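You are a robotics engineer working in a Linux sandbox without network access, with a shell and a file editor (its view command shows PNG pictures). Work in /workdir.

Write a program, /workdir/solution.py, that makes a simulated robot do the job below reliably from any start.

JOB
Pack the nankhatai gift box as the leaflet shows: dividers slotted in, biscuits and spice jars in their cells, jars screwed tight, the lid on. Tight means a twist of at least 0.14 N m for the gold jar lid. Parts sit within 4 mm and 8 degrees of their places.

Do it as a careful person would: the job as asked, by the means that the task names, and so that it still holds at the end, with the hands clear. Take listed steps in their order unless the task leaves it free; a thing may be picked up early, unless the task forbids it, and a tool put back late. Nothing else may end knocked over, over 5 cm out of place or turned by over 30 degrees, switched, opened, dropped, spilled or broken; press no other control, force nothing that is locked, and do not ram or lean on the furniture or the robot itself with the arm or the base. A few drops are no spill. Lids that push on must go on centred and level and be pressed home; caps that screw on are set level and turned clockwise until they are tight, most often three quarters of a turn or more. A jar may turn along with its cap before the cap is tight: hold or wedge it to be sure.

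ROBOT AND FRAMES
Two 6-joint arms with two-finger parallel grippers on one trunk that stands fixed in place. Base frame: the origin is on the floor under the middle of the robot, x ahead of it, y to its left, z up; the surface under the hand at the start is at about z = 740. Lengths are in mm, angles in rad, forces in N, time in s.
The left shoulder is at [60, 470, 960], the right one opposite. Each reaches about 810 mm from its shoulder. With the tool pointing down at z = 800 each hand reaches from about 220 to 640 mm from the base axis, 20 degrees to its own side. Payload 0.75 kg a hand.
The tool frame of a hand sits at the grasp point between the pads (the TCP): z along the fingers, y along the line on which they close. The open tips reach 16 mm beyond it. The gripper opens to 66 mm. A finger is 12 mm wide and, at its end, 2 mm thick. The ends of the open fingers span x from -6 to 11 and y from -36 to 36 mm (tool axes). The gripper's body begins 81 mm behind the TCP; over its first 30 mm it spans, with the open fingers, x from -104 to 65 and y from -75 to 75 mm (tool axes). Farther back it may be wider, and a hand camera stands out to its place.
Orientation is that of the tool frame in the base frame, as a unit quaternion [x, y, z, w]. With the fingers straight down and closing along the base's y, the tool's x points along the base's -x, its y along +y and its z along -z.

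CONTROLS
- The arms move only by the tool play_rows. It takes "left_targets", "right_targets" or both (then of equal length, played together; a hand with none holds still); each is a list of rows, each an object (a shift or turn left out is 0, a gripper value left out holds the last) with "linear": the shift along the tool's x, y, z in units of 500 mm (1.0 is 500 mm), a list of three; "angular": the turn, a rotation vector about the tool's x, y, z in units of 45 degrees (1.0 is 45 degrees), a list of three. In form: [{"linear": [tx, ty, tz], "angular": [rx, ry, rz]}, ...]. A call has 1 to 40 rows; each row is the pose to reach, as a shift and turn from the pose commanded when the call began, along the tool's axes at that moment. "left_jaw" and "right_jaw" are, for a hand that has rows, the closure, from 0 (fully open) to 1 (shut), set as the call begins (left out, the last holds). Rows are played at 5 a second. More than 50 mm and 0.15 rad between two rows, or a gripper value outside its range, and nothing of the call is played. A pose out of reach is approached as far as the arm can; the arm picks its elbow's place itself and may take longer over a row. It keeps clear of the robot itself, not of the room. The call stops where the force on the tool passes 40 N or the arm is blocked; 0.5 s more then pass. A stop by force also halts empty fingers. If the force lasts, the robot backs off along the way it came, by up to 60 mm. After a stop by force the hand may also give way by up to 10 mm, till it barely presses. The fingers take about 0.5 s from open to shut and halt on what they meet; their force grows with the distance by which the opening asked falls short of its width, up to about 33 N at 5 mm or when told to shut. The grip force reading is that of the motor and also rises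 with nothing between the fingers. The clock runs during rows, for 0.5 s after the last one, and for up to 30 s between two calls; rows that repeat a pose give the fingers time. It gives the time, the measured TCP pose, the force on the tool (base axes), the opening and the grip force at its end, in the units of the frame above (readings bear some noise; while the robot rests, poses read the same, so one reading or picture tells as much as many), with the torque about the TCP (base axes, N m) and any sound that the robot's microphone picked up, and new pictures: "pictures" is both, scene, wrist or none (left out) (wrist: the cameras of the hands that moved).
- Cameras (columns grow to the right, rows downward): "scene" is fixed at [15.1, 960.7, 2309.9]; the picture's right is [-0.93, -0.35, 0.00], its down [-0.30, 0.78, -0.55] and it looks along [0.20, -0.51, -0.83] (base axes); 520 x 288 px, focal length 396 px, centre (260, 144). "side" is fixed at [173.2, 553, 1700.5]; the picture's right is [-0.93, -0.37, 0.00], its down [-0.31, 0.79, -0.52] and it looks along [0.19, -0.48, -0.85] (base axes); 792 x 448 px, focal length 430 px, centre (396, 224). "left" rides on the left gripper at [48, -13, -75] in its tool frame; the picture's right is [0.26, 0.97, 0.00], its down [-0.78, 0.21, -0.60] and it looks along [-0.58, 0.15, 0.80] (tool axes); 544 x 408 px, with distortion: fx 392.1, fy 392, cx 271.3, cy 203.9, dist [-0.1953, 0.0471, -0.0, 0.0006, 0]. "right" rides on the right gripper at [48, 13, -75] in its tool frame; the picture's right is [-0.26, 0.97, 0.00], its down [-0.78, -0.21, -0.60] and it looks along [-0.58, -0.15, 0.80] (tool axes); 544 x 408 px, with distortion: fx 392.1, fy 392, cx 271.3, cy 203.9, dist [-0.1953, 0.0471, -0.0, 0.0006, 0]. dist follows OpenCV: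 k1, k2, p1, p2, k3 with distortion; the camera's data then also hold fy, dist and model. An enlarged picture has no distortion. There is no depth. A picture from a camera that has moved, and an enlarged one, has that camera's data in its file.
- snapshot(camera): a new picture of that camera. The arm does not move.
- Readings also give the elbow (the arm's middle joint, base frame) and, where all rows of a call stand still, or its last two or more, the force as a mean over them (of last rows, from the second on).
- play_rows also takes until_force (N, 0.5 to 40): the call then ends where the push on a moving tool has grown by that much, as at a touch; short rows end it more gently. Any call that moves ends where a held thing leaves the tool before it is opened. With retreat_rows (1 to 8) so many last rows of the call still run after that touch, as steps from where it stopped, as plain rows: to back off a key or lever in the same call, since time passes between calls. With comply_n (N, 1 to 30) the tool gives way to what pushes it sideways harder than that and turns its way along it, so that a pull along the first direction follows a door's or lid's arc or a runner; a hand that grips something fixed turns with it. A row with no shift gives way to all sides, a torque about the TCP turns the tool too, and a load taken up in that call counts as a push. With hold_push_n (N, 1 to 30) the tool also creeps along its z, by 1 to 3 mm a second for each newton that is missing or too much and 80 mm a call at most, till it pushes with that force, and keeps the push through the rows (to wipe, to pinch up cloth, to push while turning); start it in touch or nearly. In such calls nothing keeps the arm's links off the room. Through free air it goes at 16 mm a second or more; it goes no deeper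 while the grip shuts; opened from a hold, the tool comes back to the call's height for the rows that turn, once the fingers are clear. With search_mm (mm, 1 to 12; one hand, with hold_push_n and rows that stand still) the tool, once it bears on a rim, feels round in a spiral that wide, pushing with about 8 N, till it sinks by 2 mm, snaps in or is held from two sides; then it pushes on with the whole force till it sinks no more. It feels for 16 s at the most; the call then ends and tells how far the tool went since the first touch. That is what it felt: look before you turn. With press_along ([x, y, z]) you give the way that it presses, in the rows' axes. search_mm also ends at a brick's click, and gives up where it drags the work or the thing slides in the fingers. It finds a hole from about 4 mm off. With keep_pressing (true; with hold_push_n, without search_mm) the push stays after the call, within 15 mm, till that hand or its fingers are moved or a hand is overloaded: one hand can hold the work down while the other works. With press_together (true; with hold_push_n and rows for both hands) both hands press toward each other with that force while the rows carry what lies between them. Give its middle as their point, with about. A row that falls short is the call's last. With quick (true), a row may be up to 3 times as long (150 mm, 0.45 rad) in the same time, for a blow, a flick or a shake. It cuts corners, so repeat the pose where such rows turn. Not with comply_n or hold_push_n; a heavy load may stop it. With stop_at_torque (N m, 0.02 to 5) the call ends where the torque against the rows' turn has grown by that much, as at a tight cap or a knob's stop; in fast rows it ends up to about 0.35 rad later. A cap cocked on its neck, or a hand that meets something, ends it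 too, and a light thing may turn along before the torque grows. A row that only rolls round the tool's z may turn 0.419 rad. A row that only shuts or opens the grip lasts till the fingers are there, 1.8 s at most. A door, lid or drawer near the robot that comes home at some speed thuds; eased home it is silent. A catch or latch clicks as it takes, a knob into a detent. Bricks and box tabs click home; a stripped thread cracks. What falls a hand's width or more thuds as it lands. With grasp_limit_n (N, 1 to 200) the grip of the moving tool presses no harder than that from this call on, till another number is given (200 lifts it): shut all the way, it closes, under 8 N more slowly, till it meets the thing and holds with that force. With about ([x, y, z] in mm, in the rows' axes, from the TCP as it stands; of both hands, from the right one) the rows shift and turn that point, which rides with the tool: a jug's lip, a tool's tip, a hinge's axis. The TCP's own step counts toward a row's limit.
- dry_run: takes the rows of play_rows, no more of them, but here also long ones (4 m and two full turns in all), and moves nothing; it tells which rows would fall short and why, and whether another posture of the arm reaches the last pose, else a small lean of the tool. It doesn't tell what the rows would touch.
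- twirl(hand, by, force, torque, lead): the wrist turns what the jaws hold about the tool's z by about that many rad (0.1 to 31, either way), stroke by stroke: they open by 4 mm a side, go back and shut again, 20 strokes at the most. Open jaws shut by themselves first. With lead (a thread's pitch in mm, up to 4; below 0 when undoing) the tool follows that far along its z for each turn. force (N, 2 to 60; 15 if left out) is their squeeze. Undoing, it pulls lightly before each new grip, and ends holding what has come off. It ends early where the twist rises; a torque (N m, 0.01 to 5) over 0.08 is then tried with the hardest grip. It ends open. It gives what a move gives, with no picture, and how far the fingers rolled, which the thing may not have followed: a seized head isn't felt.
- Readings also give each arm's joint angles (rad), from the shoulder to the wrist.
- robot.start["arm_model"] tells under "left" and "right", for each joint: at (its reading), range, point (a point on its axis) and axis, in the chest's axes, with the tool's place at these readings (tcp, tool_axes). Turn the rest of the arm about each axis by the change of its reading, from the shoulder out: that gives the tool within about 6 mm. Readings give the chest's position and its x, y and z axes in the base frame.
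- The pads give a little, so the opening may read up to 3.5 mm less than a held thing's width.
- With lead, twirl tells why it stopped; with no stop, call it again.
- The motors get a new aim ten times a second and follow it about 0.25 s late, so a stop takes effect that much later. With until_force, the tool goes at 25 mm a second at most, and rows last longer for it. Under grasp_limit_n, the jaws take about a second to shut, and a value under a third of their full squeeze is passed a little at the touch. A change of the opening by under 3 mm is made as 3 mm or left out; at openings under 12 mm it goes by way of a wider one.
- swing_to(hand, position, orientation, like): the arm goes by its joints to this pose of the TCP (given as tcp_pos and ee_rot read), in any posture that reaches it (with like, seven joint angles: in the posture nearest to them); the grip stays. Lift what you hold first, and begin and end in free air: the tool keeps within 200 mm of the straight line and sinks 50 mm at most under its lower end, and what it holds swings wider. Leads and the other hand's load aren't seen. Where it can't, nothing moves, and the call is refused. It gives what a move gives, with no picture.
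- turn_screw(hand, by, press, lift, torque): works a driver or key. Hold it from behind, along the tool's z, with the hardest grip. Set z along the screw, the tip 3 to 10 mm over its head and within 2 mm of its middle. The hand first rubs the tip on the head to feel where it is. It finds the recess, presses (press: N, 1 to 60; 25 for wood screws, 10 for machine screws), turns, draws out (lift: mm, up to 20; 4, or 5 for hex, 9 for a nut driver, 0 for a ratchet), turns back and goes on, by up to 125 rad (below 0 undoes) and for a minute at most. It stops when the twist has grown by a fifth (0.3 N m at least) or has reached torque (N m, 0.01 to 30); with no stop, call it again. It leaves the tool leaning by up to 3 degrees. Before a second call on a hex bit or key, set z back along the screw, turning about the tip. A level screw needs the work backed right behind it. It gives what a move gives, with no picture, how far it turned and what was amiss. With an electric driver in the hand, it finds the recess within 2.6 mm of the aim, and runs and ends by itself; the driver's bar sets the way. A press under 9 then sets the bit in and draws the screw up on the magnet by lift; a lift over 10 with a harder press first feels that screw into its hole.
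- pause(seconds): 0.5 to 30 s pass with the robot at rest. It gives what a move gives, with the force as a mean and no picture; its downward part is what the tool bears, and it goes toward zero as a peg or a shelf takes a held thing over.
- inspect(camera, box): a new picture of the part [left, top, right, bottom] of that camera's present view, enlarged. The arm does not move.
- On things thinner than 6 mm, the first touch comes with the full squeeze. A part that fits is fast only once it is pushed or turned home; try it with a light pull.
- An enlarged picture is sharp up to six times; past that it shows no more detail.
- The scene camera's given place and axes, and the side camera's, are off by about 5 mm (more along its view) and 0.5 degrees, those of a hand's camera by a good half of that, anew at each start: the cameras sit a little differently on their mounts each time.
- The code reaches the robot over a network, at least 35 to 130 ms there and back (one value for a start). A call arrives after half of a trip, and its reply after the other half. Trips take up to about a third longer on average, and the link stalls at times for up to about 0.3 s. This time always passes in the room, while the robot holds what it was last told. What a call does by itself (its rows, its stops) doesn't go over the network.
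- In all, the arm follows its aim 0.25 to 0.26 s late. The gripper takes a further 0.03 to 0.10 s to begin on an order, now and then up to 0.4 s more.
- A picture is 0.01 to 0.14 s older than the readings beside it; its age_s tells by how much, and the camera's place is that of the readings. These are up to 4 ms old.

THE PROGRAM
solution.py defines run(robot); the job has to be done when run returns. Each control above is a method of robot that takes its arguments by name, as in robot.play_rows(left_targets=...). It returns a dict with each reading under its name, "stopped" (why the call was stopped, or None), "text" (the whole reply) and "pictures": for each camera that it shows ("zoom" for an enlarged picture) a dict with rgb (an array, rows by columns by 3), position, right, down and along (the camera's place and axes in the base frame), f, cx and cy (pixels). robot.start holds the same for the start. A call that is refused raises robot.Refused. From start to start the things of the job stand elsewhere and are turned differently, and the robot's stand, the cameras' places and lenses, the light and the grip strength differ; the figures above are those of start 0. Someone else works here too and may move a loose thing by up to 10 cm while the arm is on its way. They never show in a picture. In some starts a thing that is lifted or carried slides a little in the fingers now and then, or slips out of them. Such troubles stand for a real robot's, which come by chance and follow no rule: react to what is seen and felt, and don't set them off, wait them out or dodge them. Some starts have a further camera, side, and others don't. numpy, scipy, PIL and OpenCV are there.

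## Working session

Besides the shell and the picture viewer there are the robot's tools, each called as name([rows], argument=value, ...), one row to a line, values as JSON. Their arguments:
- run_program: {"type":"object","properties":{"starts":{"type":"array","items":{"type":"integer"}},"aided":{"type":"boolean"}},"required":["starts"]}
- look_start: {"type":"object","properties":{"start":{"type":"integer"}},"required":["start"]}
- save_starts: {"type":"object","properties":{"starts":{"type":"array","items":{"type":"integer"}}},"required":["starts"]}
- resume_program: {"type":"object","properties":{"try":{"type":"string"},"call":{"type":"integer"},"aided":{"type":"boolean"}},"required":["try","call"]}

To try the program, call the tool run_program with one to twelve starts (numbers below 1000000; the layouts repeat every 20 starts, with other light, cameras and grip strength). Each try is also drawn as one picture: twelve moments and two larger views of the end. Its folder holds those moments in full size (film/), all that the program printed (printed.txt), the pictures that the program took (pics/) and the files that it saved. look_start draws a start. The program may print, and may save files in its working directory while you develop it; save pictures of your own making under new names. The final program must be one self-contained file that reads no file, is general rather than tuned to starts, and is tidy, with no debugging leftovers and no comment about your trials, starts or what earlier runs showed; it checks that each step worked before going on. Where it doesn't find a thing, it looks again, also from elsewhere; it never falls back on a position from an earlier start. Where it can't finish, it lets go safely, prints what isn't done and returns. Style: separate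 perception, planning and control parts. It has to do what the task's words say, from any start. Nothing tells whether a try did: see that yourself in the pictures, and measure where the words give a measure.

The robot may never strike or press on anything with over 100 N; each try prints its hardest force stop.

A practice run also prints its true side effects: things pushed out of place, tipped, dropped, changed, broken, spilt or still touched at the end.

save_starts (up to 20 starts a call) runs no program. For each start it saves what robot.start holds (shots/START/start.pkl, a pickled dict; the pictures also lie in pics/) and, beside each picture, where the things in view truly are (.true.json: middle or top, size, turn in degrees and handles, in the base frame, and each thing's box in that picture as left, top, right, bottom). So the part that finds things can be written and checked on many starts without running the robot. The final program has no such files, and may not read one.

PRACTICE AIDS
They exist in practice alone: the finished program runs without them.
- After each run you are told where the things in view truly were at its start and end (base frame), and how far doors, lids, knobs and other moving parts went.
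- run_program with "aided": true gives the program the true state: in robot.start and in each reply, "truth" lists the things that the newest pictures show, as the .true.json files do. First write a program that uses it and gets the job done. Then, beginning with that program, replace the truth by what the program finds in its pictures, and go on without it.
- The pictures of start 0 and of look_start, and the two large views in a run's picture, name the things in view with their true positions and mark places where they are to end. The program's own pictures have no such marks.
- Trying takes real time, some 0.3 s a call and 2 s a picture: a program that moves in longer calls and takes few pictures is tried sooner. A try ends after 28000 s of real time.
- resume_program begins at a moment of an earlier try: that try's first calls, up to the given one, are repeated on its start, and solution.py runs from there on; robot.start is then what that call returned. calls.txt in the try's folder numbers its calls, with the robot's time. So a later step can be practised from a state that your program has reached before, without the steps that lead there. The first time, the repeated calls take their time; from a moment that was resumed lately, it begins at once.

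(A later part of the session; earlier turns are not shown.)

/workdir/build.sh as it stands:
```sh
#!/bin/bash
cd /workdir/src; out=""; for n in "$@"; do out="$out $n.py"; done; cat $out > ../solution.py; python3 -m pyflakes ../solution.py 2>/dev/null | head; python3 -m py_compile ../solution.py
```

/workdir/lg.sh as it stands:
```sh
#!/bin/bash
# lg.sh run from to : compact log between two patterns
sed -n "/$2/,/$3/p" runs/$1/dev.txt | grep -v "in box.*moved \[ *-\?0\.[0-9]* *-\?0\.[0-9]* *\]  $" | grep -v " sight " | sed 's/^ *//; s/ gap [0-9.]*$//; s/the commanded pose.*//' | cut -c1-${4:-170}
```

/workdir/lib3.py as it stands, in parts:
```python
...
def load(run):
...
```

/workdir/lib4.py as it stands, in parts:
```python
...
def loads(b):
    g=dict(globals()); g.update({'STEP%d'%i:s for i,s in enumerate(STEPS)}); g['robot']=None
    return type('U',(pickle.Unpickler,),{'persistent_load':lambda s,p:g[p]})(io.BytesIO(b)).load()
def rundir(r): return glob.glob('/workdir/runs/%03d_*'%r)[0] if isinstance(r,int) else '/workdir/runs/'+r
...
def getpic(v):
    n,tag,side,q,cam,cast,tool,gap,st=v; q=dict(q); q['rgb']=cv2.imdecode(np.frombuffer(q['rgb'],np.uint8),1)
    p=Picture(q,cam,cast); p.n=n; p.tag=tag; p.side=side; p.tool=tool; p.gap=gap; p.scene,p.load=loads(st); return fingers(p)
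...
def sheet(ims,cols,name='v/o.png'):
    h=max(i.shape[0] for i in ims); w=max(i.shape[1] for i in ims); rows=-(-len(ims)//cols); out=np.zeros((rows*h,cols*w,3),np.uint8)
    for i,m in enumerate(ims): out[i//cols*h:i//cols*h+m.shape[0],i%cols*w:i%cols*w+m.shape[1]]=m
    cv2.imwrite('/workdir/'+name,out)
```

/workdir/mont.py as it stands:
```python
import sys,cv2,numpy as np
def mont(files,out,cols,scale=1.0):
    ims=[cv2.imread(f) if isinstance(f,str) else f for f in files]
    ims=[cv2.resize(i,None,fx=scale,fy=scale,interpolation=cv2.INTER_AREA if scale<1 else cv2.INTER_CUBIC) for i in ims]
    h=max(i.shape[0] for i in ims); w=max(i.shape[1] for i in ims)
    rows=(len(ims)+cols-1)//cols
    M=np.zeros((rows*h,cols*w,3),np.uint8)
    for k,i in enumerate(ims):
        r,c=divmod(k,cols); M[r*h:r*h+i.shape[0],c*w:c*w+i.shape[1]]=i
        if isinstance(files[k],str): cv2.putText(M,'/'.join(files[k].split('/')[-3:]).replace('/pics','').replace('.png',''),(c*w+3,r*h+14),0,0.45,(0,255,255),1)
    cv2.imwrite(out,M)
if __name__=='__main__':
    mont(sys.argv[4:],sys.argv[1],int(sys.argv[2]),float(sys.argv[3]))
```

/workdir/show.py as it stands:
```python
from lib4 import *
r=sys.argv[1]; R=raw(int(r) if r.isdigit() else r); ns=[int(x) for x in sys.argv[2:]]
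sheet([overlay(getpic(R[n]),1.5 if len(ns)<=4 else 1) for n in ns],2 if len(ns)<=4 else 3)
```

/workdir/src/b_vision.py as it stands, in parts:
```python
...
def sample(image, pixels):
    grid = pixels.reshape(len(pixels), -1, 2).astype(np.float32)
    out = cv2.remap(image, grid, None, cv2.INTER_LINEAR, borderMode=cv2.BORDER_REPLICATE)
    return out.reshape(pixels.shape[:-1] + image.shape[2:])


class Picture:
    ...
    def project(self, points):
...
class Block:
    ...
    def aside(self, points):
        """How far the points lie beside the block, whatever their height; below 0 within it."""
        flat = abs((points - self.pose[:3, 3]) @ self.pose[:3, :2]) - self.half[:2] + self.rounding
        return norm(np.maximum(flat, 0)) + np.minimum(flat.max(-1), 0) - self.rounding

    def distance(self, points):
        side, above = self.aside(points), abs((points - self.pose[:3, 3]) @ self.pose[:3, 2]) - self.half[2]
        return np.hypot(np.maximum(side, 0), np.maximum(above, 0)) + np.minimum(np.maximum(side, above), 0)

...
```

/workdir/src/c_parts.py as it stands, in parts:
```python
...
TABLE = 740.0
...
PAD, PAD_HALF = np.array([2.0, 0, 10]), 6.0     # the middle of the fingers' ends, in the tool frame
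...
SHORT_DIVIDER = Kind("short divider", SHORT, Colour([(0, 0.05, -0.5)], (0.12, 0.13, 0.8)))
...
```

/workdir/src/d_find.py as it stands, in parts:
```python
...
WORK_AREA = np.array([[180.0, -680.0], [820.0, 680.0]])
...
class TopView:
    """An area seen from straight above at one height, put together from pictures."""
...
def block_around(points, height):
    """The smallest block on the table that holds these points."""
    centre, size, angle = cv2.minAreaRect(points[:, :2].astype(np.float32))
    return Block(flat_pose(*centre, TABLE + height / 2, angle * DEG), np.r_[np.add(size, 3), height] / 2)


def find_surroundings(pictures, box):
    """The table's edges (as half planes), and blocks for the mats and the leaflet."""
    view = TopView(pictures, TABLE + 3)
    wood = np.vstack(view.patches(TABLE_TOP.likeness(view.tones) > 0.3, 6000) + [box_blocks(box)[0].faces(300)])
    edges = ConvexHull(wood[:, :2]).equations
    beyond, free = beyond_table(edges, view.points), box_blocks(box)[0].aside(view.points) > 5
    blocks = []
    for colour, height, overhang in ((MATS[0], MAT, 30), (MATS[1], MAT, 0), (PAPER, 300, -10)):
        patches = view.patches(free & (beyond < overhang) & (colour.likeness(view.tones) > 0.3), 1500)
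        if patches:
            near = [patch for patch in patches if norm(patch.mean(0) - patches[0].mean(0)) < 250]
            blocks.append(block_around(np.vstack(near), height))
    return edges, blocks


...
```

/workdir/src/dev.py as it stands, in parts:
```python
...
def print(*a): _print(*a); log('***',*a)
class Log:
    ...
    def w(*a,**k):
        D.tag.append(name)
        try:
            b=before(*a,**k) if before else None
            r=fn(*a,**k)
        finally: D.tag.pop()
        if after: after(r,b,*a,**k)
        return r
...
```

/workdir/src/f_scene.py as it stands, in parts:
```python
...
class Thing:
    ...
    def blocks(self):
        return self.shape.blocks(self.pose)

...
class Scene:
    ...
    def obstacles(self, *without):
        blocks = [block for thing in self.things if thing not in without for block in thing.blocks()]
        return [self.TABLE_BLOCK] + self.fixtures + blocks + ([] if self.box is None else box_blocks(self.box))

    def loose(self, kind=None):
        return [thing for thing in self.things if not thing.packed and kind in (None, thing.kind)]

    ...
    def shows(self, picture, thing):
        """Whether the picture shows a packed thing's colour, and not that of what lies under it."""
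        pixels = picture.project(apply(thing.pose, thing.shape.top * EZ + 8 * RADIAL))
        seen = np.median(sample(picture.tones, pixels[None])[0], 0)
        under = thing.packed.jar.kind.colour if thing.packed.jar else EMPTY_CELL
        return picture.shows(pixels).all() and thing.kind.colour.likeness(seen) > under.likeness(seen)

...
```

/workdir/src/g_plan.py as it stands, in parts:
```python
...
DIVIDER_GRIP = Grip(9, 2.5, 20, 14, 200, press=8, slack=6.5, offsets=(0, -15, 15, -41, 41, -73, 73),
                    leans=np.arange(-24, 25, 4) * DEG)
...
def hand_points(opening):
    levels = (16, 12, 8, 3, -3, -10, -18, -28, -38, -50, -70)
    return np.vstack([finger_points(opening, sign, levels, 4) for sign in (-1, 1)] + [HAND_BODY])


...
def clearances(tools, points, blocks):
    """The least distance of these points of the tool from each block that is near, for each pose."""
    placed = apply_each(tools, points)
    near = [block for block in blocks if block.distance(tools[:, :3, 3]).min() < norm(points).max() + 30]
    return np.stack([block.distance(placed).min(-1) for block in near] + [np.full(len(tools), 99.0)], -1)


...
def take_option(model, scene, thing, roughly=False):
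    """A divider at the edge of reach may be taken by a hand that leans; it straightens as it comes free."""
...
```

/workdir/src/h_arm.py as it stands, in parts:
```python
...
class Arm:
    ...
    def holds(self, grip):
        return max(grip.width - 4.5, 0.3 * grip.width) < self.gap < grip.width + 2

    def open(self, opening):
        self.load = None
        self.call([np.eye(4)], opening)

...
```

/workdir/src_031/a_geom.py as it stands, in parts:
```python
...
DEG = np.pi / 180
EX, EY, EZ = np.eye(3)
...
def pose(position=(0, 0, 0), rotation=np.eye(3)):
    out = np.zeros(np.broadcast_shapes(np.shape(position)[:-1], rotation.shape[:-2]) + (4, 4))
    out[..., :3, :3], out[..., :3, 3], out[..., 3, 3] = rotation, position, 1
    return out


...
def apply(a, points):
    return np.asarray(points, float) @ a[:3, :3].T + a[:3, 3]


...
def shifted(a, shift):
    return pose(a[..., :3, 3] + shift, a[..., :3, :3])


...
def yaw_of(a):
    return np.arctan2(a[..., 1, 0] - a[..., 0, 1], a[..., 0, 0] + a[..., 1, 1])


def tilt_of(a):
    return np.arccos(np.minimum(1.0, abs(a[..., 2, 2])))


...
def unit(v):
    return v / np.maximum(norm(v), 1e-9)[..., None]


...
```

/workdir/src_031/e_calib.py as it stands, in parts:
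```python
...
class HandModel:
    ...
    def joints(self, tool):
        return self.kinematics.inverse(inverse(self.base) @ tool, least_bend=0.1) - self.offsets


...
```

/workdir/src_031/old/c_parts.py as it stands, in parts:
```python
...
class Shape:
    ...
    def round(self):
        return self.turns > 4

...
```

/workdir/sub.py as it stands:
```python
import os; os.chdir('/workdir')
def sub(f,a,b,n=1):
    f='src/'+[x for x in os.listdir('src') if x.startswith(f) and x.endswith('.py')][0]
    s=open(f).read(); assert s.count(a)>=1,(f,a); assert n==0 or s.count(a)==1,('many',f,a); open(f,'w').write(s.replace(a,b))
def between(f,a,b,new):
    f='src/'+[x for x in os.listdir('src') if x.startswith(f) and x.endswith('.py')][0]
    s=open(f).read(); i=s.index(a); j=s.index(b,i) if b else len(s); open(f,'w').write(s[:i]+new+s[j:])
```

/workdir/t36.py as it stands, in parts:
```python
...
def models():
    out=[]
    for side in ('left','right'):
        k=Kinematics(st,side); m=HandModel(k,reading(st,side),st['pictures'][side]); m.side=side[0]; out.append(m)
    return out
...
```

```bash
cd /workdir; ./lg.sh 035_start104 "STEP [23]" "END" | head -70; ./lg.sh 035_start118 "STEP [23]" "STEP [456]"
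```

```text
STEP 3 short divider in its place call 186 t 335 real 487
locate left short divider [659.  238.9 747.9]
p72 resting 98/102 [-2.1 1.4 0.1 0.0 0.0 0.1] z 748.0
p73 refit short divider 24/29 [-0.6 -0.0 0.1 0.0 0.1 -0.0] 
move c191 [-0.4 -1.4 -0.5 0.3 -0.0 -0.1] e0.94 tilt 24
move c192 [-0.2 1.4 1.3 -0.2 0.1 0.0] e0.95 tilt 24
shut c193 3.1 [0.2 -0.9 0.7 0.0 -0.2 -0.2]
move c194 [-4.8 1.6 -14.5 0.4 1.6 0.5] e0.95 tilt 24
!! 195 stopped in row 3 (left hand): the force on the tool passed its limit at 40 N (the readings are from after the stop); 
*** Trouble: the left arm stopped: stopped in row 3 (left hand): the force on the tool passed its limit at 40 N (the readings are from after the stop); 
!! 196 None ['stops so far: 1, the hardest at 40 N']
!! 197 stopped in row 4 (left hand): the force on the tool passed its limit at 40 N (the readings are from after the stop); 
*** More trouble: the left arm stopped: stopped in row 4 (left hand): the force on the tool passed its limit at 40 N (the readings are from after the stop); 
STEP 3 short divider in its place call 197 t 355 real 513
locate left short divider [642.1 249.1 759.2]
!! 198 None ['stops so far: 2, the hardest at 40 N']
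p74 resting 20/20 [0.1 -0.1 0.0 -0.0 -0.0 1.5] z 908.5
!! 200 None ['stops so far: 2, the hardest at 40 N']
p75 refit short divider 12/18 [0.9 -8.5 -0.1 2.8 0.2 0.3] BAD
locate left short divider [574.3 233.6 937. ]
!! 202 None ['stops so far: 2, the hardest at 40 N']
p76 resting 22/97 [13.3 1.1 0.2 -0.0 0.0 -0.4] z 1075.7
!! 204 None ['stops so far: 2, the hardest at 40 N']
p77 resting 10/78 [-3.5 12.2 -0.4 0.0 0.0 -4.1] z 1183.0
*** Trouble: the short divider is no longer where it was.
!! 206 None ['stops so far: 2, the hardest at 40 N']
!! 207 None ['stops so far: 2, the hardest at 40 N']
!! 208 None ['stops so far: 2, the hardest at 40 N']
!! 209 None ['stops so far: 2, the hardest at 40 N']
!! 210 None ['stops so far: 2, the hardest at 40 N']
!! 211 None ['stops so far: 2, the hardest at 40 N']
p78 box 417/459 w0.86 [0.3 0.1 0.5 -0.1 -0.1 0.2] 
!! 213 None ['stops so far: 2, the hardest at 40 N']
!! 214 None ['stops so far: 2, the hardest at 40 N']
p79 stock [('short ', 678, 252, 747, 0), ('short ', 562, 232, 746, 0)] missing []
STEP 3 short divider in its place call 215 t 390 real 559
locate left short divider [562.  232.5 746. ]
!! 216 None ['stops so far: 2, the hardest at 40 N']
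p80 resting 63/86 [0.0 -0.9 0.3 0.0 0.0 0.1] z 746.2
!! 218 None ['stops so far: 2, the hardest at 40 N']
p81 refit short divider 26/41 [0.0 -0.6 -0.2 0.5 0.0 -0.0] 
!! 220 None ['stops so far: 2, the hardest at 40 N']
move c220 [-0.1 0.8 -0.4 -0.1 0.3 0.2] e1.12 tilt 6
!! 221 None ['stops so far: 2, the hardest at 40 N']
move c221 [1.3 -1.1 0.9 0.2 -0.4 -0.1] e1.13 tilt 6
!! 222 None ['stops so far: 2, the hardest at 40 N']
shut c222 1.6 [0.6 -0.4 -0.3 -0.1 -0.2 -0.1]
!! 223 None ['stops so far: 2, the hardest at 40 N']
move c223 [-0.3 -0.0 -4.6 0.1 0.3 0.2] e1.12 tilt 7
!! 224 None ['stops so far: 2, the hardest at 40 N']
p82 held 18/21 17/21 17/21 17/21 [-0.0 0.5 -0.1 0.0 0.0 0.1] 
p82 box 172/195 w0.81 [-0.6 0.1 0.6 0.1 0.2 0.1] 
!! 226 None ['stops so far: 2, the hardest at 40 N']
move c226 [1.2 1.2 0.0 -0.1 -0.0 0.0] e0.96 tilt 7
!! 227 None ['stops so far: 2, the hardest at 40 N']
move c227 [0.6 0.8 -0.9 0.0 0.1 0.4] e0.96 tilt 7
!! 228 None ['stops so far: 2, the hardest at 40 N']
move c228 [-0.4 -0.6 0.4 0.2 -0.0 0.1] e0.95 tilt 7
!! 229 None ['stops so far: 2, the hardest at 40 N']
move c229 [1.6 -2.0 7.2 -0.4 -0.5 -0.4] e0.96 tilt 7
!! 230 None ['stops so far: 2, the hardest at 40 N']
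wiggle [2.2 -2.8 7.5 -0.6 -0.3 -0.1]
!! 231 None ['stops so far: 2, the hardest at 40 N']
move c231 [2.3 -2.8 7.4 -0.6 -0.6 -0.1] e0.96 tilt 7
lower inf [2.5 -3.1 18.3 -0.6 -0.6 -0.1]
*** The short divider has caught on something.
!! 232 None ['stops so far: 2, the hardest at 40 N']
!! 233 None ['stops so far: 2, the hardest at 40 N']
!! 234 None ['stops so far: 2, the hardest at 40 N']
p83 held 18/21 19/22 19/22 19/22 [-0.0 0.1 -0.0 0.0 0.0 0.0] 
STEP 3 short divider in its place call 144 t 265 real 444
locate left short divider [657.1 354.7 746.2]
p52 resting 98/102 [-3.5 0.1 1.5 0.0 0.0 -0.0] z 747.7
p53 refit short divider 66/68 [-0.1 -0.0 0.7 0.1 0.2 0.1] 
move c149 [0.8 -0.2 2.7 -0.2 -0.2 -0.2] e0.78 tilt 7
move c150 [-1.4 1.4 -1.4 0.2 0.3 0.1] e0.79 tilt 7
shut c151 1.6 [0.1 0.1 -0.4 0.1 -0.1 0.0]
move c152 [0.7 0.7 -4.3 0.2 0.2 -0.1] e0.77 tilt 7
p54 held 17/23 16/23 16/23 16/23 [0.0 -0.1 0.0 -0.0 -0.0 -0.0] 
p54 box 138/165 w0.69 [0.3 -0.1 -0.2 0.0 -0.1 0.1] 
move c155 [0.5 0.6 -0.5 0.3 -0.2 -0.0] e1.54 tilt 6
move c156 [-0.6 0.1 -0.3 0.1 0.3 0.2] e1.55 tilt 6
move c157 [-0.3 -0.2 1.0 0.1 0.4 0.3] e1.54 tilt 6
press 8 [-0.4 -0.1 -0.1 -0.0 0.3 0.1] [2.0, -2.4, 15.4]
press 8 [-0.4 -0.0 -0.1 -0.0 0.3 0.1] [0.5, -2.4, 17.3]
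lower -0.3 [-0.5 0.1 -0.3 -0.0 0.3 0.1]
p55 box 456/571 w0.69 [0.4 -0.1 -0.4 0.1 0.1 0.0] 
STEP 2 short divider in its place call 164 t 298 real 489
locate left short divider [697.5 354.9 745.5]
p56 resting 98/102 [-4.6 0.3 2.7 0.0 -0.0 -0.4] z 748.1
p57 refit short divider 58/58 [-0.6 -0.0 0.4 -0.0 0.1 -0.1] 
move c169 [-0.8 -0.6 -0.2 0.0 0.3 -0.2] e0.77 tilt 17
move c170 [0.3 -0.1 -0.3 -0.0 -0.3 -0.1] e0.78 tilt 17
shut c171 1.8 [-0.3 0.4 -1.4 0.1 0.1 0.2]
move c172 [-5.0 1.0 -13.9 0.2 1.7 -0.0] e0.77 tilt 17
p58 held 17/19 16/18 16/18 16/18 [0.0 -0.1 0.0 -0.0 -0.0 -0.0] 
p58 box 213/276 w0.70 [0.4 -0.3 -0.1 0.0 -0.0 0.1] 
move c175 [1.5 -0.1 1.2 -0.3 -0.2 0.3] e1.10 tilt 6
move c176 [1.0 0.6 -1.2 -0.1 0.1 0.0] e1.10 tilt 6
move c177 [-0.8 0.8 -1.2 0.2 0.3 0.0] e1.10 tilt 6
move c178 [-0.8 -0.5 0.2 0.2 0.2 0.0] e1.10 tilt 6
move c179 [0.2 -1.9 2.7 -0.3 -0.2 -0.0] e1.10 tilt 6
press 8 [-0.1 -0.7 0.3 -0.0 0.1 0.1] [-1.7, 1.7, 12.0]
press 8 [-0.1 -0.7 0.3 -0.0 0.1 0.1] [-2.1, 2.9, 13.8]
lower 0.3 [-0.2 -0.7 0.3 -0.0 0.1 0.1]
p59 box 494/640 w0.67 [0.8 -1.2 -0.4 0.2 0.0 0.2] 
STEP 4 saffron jar in its place call 186 t 331 real 533
```

```bash
cd /workdir; cat > t54.py <<'EOF'
from lib4 import *
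def cks(r):
    f=open(rundir(r)+'/ck.pkl','rb'); out={}
    while 1:
        try: n,p,b=pickle.load(f); out[n]=b
        except EOFError: return out
class Log: pass
if __name__=='__main__':
  for r,c in (('035_start104',186),('035_start118',144)):
    P=loads(cks(r)[c]); sc=P.scene; m=P.models[0]
    for t in sc.loose(SHORT_DIVIDER):
        print(r,t.pose[:3,3])
        for lean in (0,4,8,12,16,20,24):
            DIVIDER_GRIP.leans=np.array([-lean,lean])*DEG
            o=take_option(m,sc,t)
            if not len(o.costs): print(lean,'-'); continue
            s=[]
            for k in np.argsort(o.costs)[:4]:
                T=t.pose@o.grasps[k]
                s.append('c%.1f e%.2f t%.0f o%.0f cl%.0f'%(o.costs[k]-lean/5,m.joints(T)[2],tilt_of(o.holds[k])/DEG,apply(o.holds[k],PAD)[0],clearances(T[None],hand_points(20),sc.obstacles(t)).min()))
            print(lean,' | '.join(s))
EOF
python3 t54.py; python3 show.py 035_start104 72 73
```

```text
035_start104 [659.  238.9 747.9]
0 -
4 c31.0 e0.73 t24 o73 cl-8 | c42.5 e0.72 t24 o-73 cl-11
8 c11.5 e0.89 t36 o73 cl-2 | c14.8 e0.89 t30 o-73 cl-3 | c17.1 e0.89 t30 o73 cl-4 | c18.3 e0.89 t36 o-73 cl-4
12 c5.4 e1.00 t30 o-73 cl1 | c6.1 e1.00 t30 o73 cl1 | c7.3 e0.99 t36 o-73 cl1 | c8.8 e0.99 t36 o73 cl-0
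16 c3.5 e1.09 t30 o73 cl5 | c4.3 e1.08 t36 o73 cl5 | c4.3 e1.09 t36 o-73 cl5 | c4.5 e1.10 t30 o-73 cl3
20 c3.7 e1.18 t30 o73 cl6 | c4.0 e1.18 t30 o-73 cl4 | c4.5 e1.16 t36 o73 cl6 | c4.6 e1.17 t36 o-73 cl5
24 c1.6 e0.86 t0 o15 cl5 | c1.6 e0.88 t0 o-15 cl5 | c1.7 e0.82 t6 o0 cl5 | c1.7 e0.92 t0 o0 cl3
035_start118 [657.1 354.7 746.2]
0 -
4 c1.3 e0.75 t12 o15 cl7 | c1.3 e0.72 t6 o15 cl7 | c1.3 e0.75 t12 o-15 cl6 | c1.3 e0.76 t6 o41 cl7
8 c0.5 e0.88 t6 o15 cl6 | c0.5 e0.87 t6 o-15 cl6 | c0.6 e0.86 t6 o0 cl6 | c0.6 e0.85 t6 o0 cl5
12 c0.4 e0.94 t0 o0 cl5 | c0.4 e0.97 t0 o-15 cl5 | c0.4 e0.98 t0 o15 cl5 | c0.4 e0.98 t6 o0 cl5
16 c0.7 e1.06 t0 o0 cl4 | c0.7 e1.02 t6 o0 cl4 | c0.7 e1.08 t0 o-15 cl4 | c0.7 e1.03 t0 o15 cl4
20 c1.2 e1.16 t0 o0 cl3 | c1.3 e1.12 t6 o0 cl4 | c1.3 e1.18 t0 o-15 cl3 | c1.3 e1.13 t0 o15 cl3
24 c2.0 e1.21 t6 o0 cl3 | c2.0 e1.25 t0 o0 cl3 | c2.0 e1.24 t6 o-15 cl3 | c2.0 e1.27 t0 o-15 cl3
035_start118 [697.5 354.9 745.5]
0 -
4 -
8 -
12 -
16 c1.9 e0.76 t6 o15 cl3 | c1.9 e0.78 t12 o15 cl4 | c1.9 e0.80 t6 o41 cl4 | c2.0 e0.76 t12 o0 cl4
20 c1.9 e0.90 t6 o15 cl3 | c1.9 e0.88 t6 o0 cl3 | c2.0 e0.92 t12 o15 cl3 | c2.0 e0.90 t12 o0 cl3
24 c2.6 e1.00 t6 o0 cl2 | c2.6 e0.95 t0 o0 cl2 | c2.6 e0.98 t0 o-15 cl2 | c2.6 e1.02 t6 o15 cl2
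```

View /workdir/v/o.png

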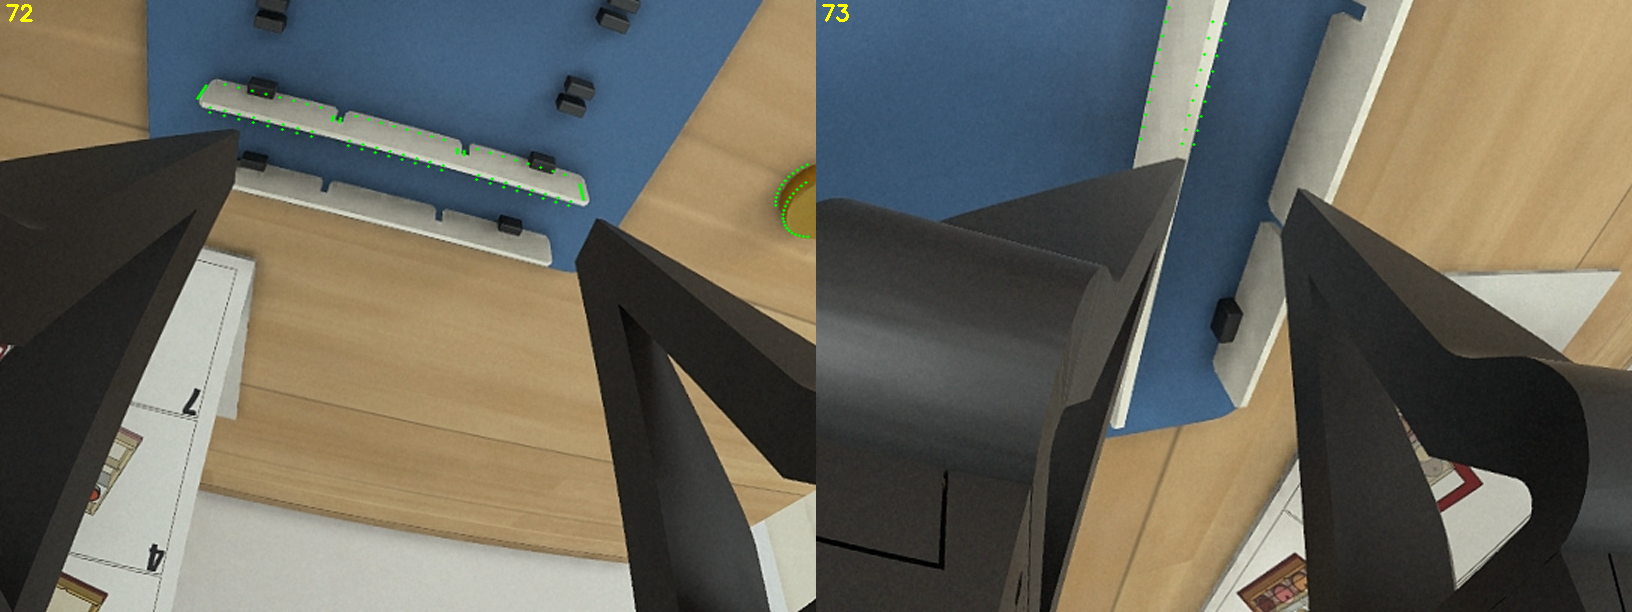

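```bash
cd /workdir; cat > t55.py <<'EOF'
from t54 import *
import t54,lib4
def topview(r,redo=False):
    R=raw(r); ps=[getpic(v) for n,v in R.items() if 'survey' in v[1]][:18]
    v=TopView(ps,TABLE+3); im=np.zeros(v.points.shape); W=np.zeros(v.points.shape[:2])
    for p in ps:
        px=p.project(v.points); st=unit(p.camera[:3,3]-v.points)[...,2]; w=(p.shows(px)&(st>0.45))*st**5
        im+=sample(p.rgb,px)*w[...,None]; W+=w
    im=np.ascontiguousarray((im/np.maximum(W,1e-6)[...,None]).astype(np.uint8)[...,::-1])
    edges,fx=find_surroundings(ps,ps[-1].scene.box)
    for b in fx:
        c=apply(b.pose,np.array([[1,1,0],[1,-1,0],[-1,-1,0],[-1,1,0]])*b.half)
        cv2.polylines(im,[((c[:,:2]-WORK_AREA[0])/2)[:,::-1].astype(np.int32)],True,(0,255,0),1)
    cv2.putText(im,r,(5,20),0,.6,(0,255,255),1)
    return im[::-1,::-1]
if __name__=='__main__':
    sheet([topview(r) for r in sys.argv[1:]],2)
    print(loads(cks('035_start104')[186]).models[0].kinematics.__dict__)
EOF
python3 t55.py 035_start{104,118,115,116,110,103}
```

```text
{'limits': array([[-3.1,  3.1],
       [-1.8,  1.2],
       [ 0. ,  3.1],
       [-3.1,  3.1],
       [-1.8,  2.2],
       [-3.1,  3.1]]), 'shoulder': array([ 59.9, 470.1, 959.9]), 'upper': np.float64(305.82750039850896), 'crank': np.float64(0.1960960944984833), 'fore': np.float64(300.009383186593), 'hand': np.float64(199.72428495303222)}
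```

View /workdir/v/o.png

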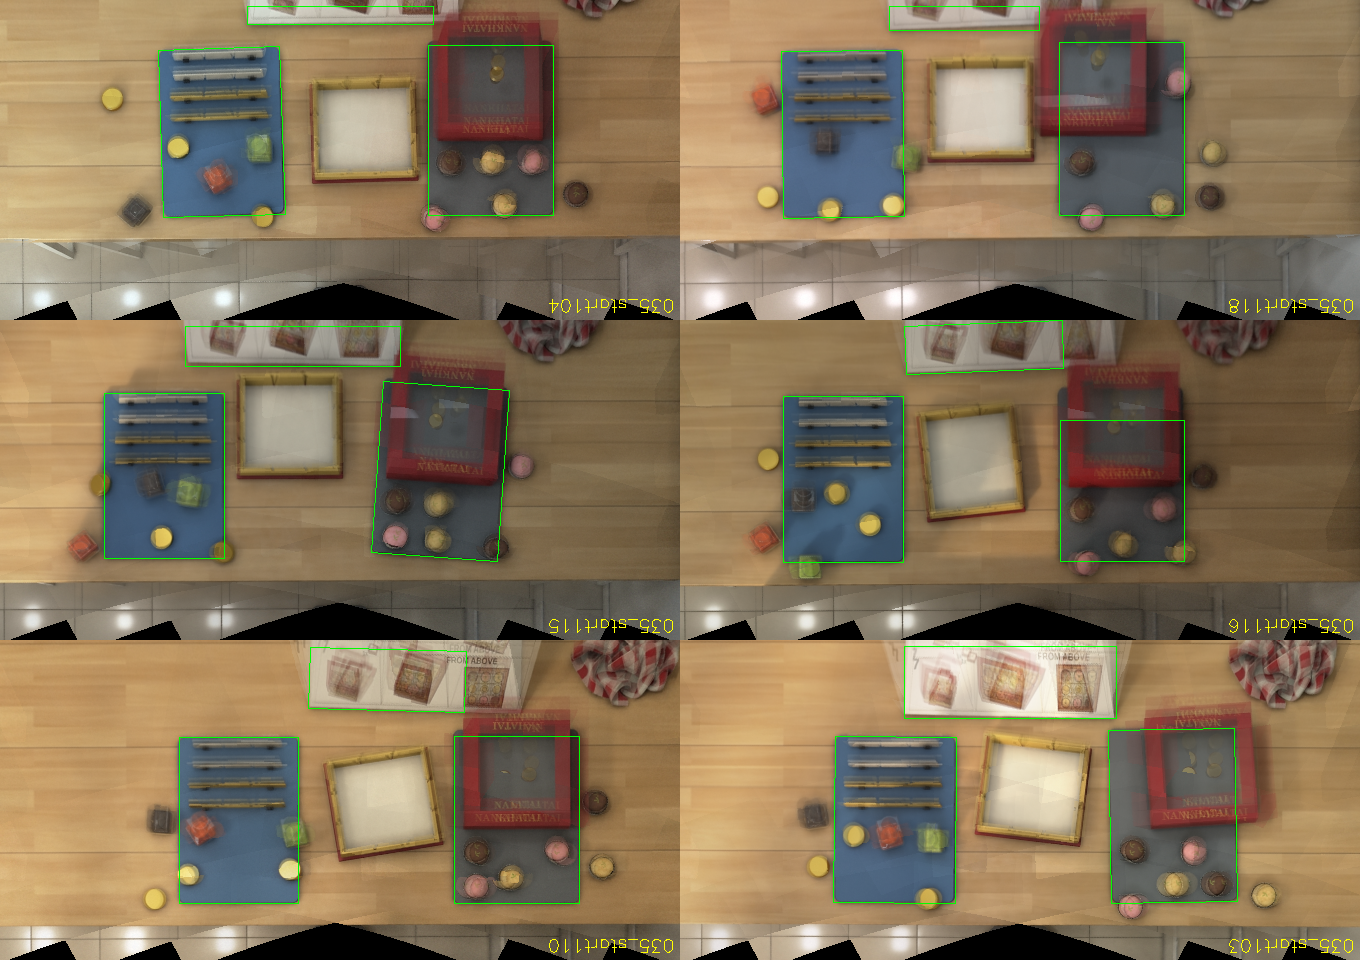

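```bash
cd /workdir; grep -n "stock\|STEP\|SLIDE" runs/035_start104/dev.txt | cut -c1-700 | head; python3 - <<'EOF'
from t54 import *
P=loads(cks('035_start104')[186]); sc=P.scene; m=P.models[0]
print([(b.pose[:3,3],b.half) for b in sc.fixtures]); print([(t.kind.name,t.pose[:3,3],round(yaw_of(t.pose)/DEG)) for t in sc.loose()])
t=sc.loose(SHORT_DIVIDER)[0]
DIVIDER_GRIP.leans=np.array([-4,4])*DEG
o=take_option(m,sc,t); T=t.pose@o.grasps[o.costs.argmin()]
pts=apply(T,hand_points(20))
for b in sc.obstacles(t):
    d=b.distance(pts)
    if d.min()<6: print(b.pose[:3,3],b.half,d.min(),hand_points(20)[d.argmin()])
EOF
```

```text
24:  p41 stock [('rose b', 384, -191, 747, 19), ('cardam', 406, -324, 748, 0), ('saffro', 456, 241, 748, 0), ('cocoa ', 429, -471, 739, 0), ('cocoa ', 488, -219, 747, 0), ('box li', 634, -301, 748, 0), ('rose b', 489, -384, 748, 0), ('cardam', 489, -302, 748, 0), ('jar li', 619, 454, 739, 0), ('pistac', 512, 154, 748, 0), ('long d', 579, 236, 748, 0), ('long d', 619, 238, 748, 0), ('short ', 659, 239, 748, 0), ('jar li', 388, 150, 745, 18), ('jar li', 519, 319, 748, 0), ('clove ', 394, 404, 740, 0)] missing ['short divider']
25:  p59 stock [] missing ['short divider']
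26:STEP 0 long divider in its place call 124 t 207 real 336
27:SLIDE right [553.9 -49. ] -88 -> [410.  -5.] -90 16
51:STEP 1 long divider in its place call 157 t 273 real 415
75:STEP 3 short divider in its place call 186 t 335 real 487
88:STEP 3 short divider in its place call 197 t 355 real 513
109:  p79 stock [('short ', 678, 252, 747, 0), ('short ', 562, 232, 746, 0)] missing []
110:STEP 3 short divider in its place call 215 t 390 real 559
229:STEP 3 short divider in its place call 283 t 506 real 717
[(array([555.3, 236.2, 744. ]), array([167.2, 121.4,   4. ])), (array([ 560., -302.,  744.]), array([171.5, 125.5,   4. ])), (array([776.2,  77.9, 890. ]), array([ 49.7, 262.3, 150. ]))]
[('rose biscuit', array([ 383.5, -190.6,  747.1]), 0), ('cardamom biscuit', array([ 406.3, -324.3,  748.5]), 0), ('saffron jar', array([456. , 241.4, 748.5]), 30), ('cocoa biscuit', array([ 428.5, -471.3,  739. ]), 0), ('cocoa biscuit', array([ 487.7, -219.2,  746.7]), 0), ('box lid', array([ 633.8, -301.1,  748.5]), 90), ('rose biscuit', array([ 489.1, -383.8,  747.6]), 0), ('cardamom biscuit', array([ 488.7, -301.6,  748.1]), 0), ('jar lid', array([619.3, 454. , 738.6]), 0), ('pistachio jar', array([511.7, 154.3, 748.3]), 5), ('short divider', array([659. , 238.9, 747.9]), 92), ('jar lid', array([387.6, 150.3, 745.2]), 2), ('jar lid', array([519.4, 318.9, 748.3]), 0), ('clove jar', array([394.4, 403.8, 739.6]), 50)]
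[776.2  77.9 890. ] [ 49.7 262.3 150. ] -8.149080764616492 [ 29. -38. -50.]
```

```bash
cd /workdir; cat > e.py <<'EOF'
from sub import *
sub('d_','''            blocks.append(block_around(np.vstack(near), height))
''','''            blocks.append(block_around(np.vstack(near), height))
            free &= blocks[-1].aside(view.points) > 15
''')
EOF
python3 e.py; python3 - <<'EOF'
from t54 import *
P=loads(cks('035_start104')[186]); sc=P.scene; m=P.models[0]
ps=[getpic(v) for n,v in raw('035_start104').items() if 'survey' in v[1]][:18]
sc.edges,sc.fixtures=find_surroundings(ps,ps[-1].scene.box)
t=sc.loose(SHORT_DIVIDER)[0]
for dx in (0,40):
    t.pose=shifted(t.pose,dx*EX)
    for lean in (0,4,8,12,14,16,20,24):
            DIVIDER_GRIP.leans=np.array([-lean,lean])*DEG
            o=take_option(m,sc,t)
            if not len(o.costs): print(lean,'-'); continue
            s=[]
            for k in np.argsort(o.costs)[:8:2]:
                T=t.pose@o.grasps[k]
                s.append('c%.1f e%.2f t%.0f o%.0f cl%.0f'%(o.costs[k]-lean/5,m.joints(T)[2],tilt_of(o.holds[k])/DEG,apply(o.holds[k],PAD)[0],clearances(T[None],hand_points(20),sc.obstacles(t)).min()))
            print(lean,' | '.join(s))
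EOF
grep -h "^ *move\|shut\|STEP" runs/035_start11{5,6}/dev.txt | grep -A3 "shut.* [123]\.. " | grep -A1 shut | cut -c1-90
```

```text
0 -
4 c3.4 e0.73 t24 o73 cl9
8 c1.9 e0.77 t18 o41 cl8 | c2.0 e0.71 t12 o41 cl8 | c2.1 e0.81 t12 o73 cl8 | c2.2 e0.81 t24 o41 cl8
12 c1.3 e0.86 t12 o41 cl7 | c1.3 e0.80 t6 o41 cl7 | c1.4 e0.78 t12 o15 cl7 | c1.4 e0.76 t12 o-15 cl6
14 c1.1 e0.87 t6 o41 cl6 | c1.1 e0.86 t6 o-41 cl6 | c1.2 e0.92 t12 o-41 cl6 | c1.3 e0.90 t18 o15 cl7
16 c1.0 e0.90 t12 o-15 cl6 | c1.1 e0.84 t6 o15 cl6 | c1.1 e0.83 t6 o-15 cl6 | c1.2 e0.86 t12 o0 cl6
20 c1.0 e0.95 t6 o-15 cl5 | c1.1 e0.90 t6 o0 cl5 | c1.1 e0.87 t0 o-15 cl5 | c1.2 e0.97 t12 o0 cl5
24 c1.3 e0.98 t0 o-15 cl5 | c1.3 e1.01 t6 o0 cl4 | c1.4 e1.02 t6 o0 cl5 | c1.4 e1.07 t6 o15 cl5
0 -
4 -
8 -
12 -
14 -
16 -
20 c2.5 e0.73 t12 o41 cl5 | c2.6 e0.77 t18 o-41 cl5 | c2.7 e0.82 t12 o-73 cl5 | c2.8 e0.76 t6 o-73 cl5
24 c2.1 e0.87 t12 o41 cl5 | c2.2 e0.81 t6 o41 cl5 | c2.3 e0.78 t12 o15 cl5 | c2.3 e0.77 t12 o-15 cl4
     shut c105 1.4 [-0.5 -0.2 -0.4 -0.1 0.1 0.1]
     move c106 [-1.9 0.7 -4.6 -0.2 0.8 0.2] e1.21 tilt 1 gap 1.4
--
     shut c126 1.7 [-0.0 0.2 -0.5 0.0 0.0 0.1]
     move c127 [-0.5 0.1 -3.7 0.0 0.3 -0.1] e1.42 tilt 0 gap 1.7
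--
     shut c164 1.7 [-0.9 -0.2 -0.9 -0.1 0.2 0.0]
     move c165 [-3.0 1.2 -7.0 0.1 0.9 0.1] e0.90 tilt 0 gap 1.7
--
     shut c204 1.7 [0.1 0.0 -0.3 -0.0 0.0 0.1]
     move c205 [-0.9 0.6 -6.8 0.2 0.7 -0.0] e0.74 tilt 7 gap 1.7
--
     shut c432 40.8 [-0.2 -0.1 1.0 0.3 0.2 -0.0]
     move c447 [-0.8 0.5 -2.1 0.4 0.6 0.1] e1.21 tilt 1 gap 53.9
--
     shut c94 1.5 [0.0 -0.1 -0.5 0.0 0.0 0.2]
     move c95 [-1.4 -0.2 -3.7 0.5 0.6 -0.3] e1.54 tilt 6 gap 1.5
--
     shut c128 1.5 [-0.3 -0.3 -0.7 0.1 0.1 0.1]
     move c129 [-1.4 -1.6 -3.1 0.1 0.4 0.2] e1.34 tilt 2 gap 1.5
--
     shut c150 1.5 [-0.3 -0.1 -0.7 0.0 0.0 0.0]
     move c151 [1.4 -0.5 -1.7 -0.4 -0.3 -0.1] e1.02 tilt 0 gap 1.5
--
     shut c172 1.3 [1.1 0.0 0.1 0.2 -0.3 -0.1]
     move c173 [-0.1 1.0 -3.9 0.2 0.1 0.4] e0.83 tilt 7 gap 1.3
--
     shut c494 41.0 [-0.0 -0.7 1.5 0.2 0.0 -0.4]
     move c501 [-0.7 -0.0 2.9 0.1 -0.0 -0.1] e1.31 tilt 0 gap 54.3
     shut c502 40.9 [0.6 -0.6 1.9 0.0 -0.2 -0.0]
     move c511 [0.8 -1.1 -0.2 -0.1 -0.2 -0.1] e1.27 tilt 1 gap 53.6
--
     shut c564 40.9 [0.1 -0.5 1.4 -0.2 -0.0 0.1]
     move c573 [-0.8 1.2 -0.1 -0.1 0.3 0.3] e1.61 tilt 0 gap 54.5
     shut c574 40.9 [-0.2 -0.1 0.2 0.0 -0.2 0.3]
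     move c585 [0.4 -0.1 -1.8 0.2 -0.1 0.2] e1.58 tilt 0 gap 53.8
```

```bash
cd /workdir; ls; wc -l src/*; cat b.sh; cat sub.py
```

```text
__pycache__
b.sh
build.sh
cases.pkl
crop.py
crops.py
e.py
e1.py
e10.py
e11.py
e2.py
e3.py
e4.py
e5.py
err.pkl
fit1.pkl
fit2.pkl
kin.py
kin_test.py
lg.sh
lib0.py
lib1.py
lib2.py
lib3.py
lib4.py
mont.py
pics
run.txt
runs
shots
show.py
show_truth.py
show_truth2.py
solution.py
src
src_031
start0
sub.py
t1.py
t10.py
t11.py
t12.py
t13.py
t14.py
t15.py
t2.py
t20.py
t21.py
t22.py
t23.py
t24.py
t25.py
t26.py
t27.py
t28.py
t29.py
t3.py
t30.py
t31.py
t32.py
t33.py
t34.py
t35.py
t36.py
t37.py
t38.py
t4.py
t40.py
t41.py
t42.py
t43.py
t44.py
t45.py
t46.py
t47.py
t48.py
t49.py
t5.py
t50.py
t51.py
t52.py
t53.py
t54.py
t55.py
t6.py
t7.py
t8.py
t9.py
truth_all.pkl
v
views.py
vis0.py
x1.sh
x2.sh
x3.sh
    167 src/a_geom.py
    218 src/b_vision.py
    280 src/c_parts.py
    168 src/d_find.py
     97 src/dev.py
     75 src/e_calib.py
    231 src/f_scene.py
    337 src/g_plan.py
    153 src/h_arm.py
    428 src/i_job.py
      0 src/old
   2154 total
#!/bin/bash
# ./b.sh [run call]: development build;  ./b.sh final
cd /workdir
if [ "$1" = final ]; then ./build.sh a_geom b_vision c_parts d_find e_calib f_scene g_plan h_arm i_job; exit; fi
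./build.sh a_geom b_vision c_parts d_find e_calib f_scene g_plan h_arm i_job dev
[ -n "$1" ] && sed -i "s/^RESUME=None/RESUME=('$1',$2)/" solution.py
exit 0
import os; os.chdir('/workdir')
def sub(f,a,b,n=1):
    f='src/'+[x for x in os.listdir('src') if x.startswith(f) and x.endswith('.py')][0]
    s=open(f).read(); assert s.count(a)>=1,(f,a); assert n==0 or s.count(a)==1,('many',f,a); open(f,'w').write(s.replace(a,b))
def between(f,a,b,new):
    f='src/'+[x for x in os.listdir('src') if x.startswith(f) and x.endswith('.py')][0]
    s=open(f).read(); i=s.index(a); j=s.index(b,i) if b else len(s); open(f,'w').write(s[:i]+new+s[j:])wc: src/old: Is a directory
```

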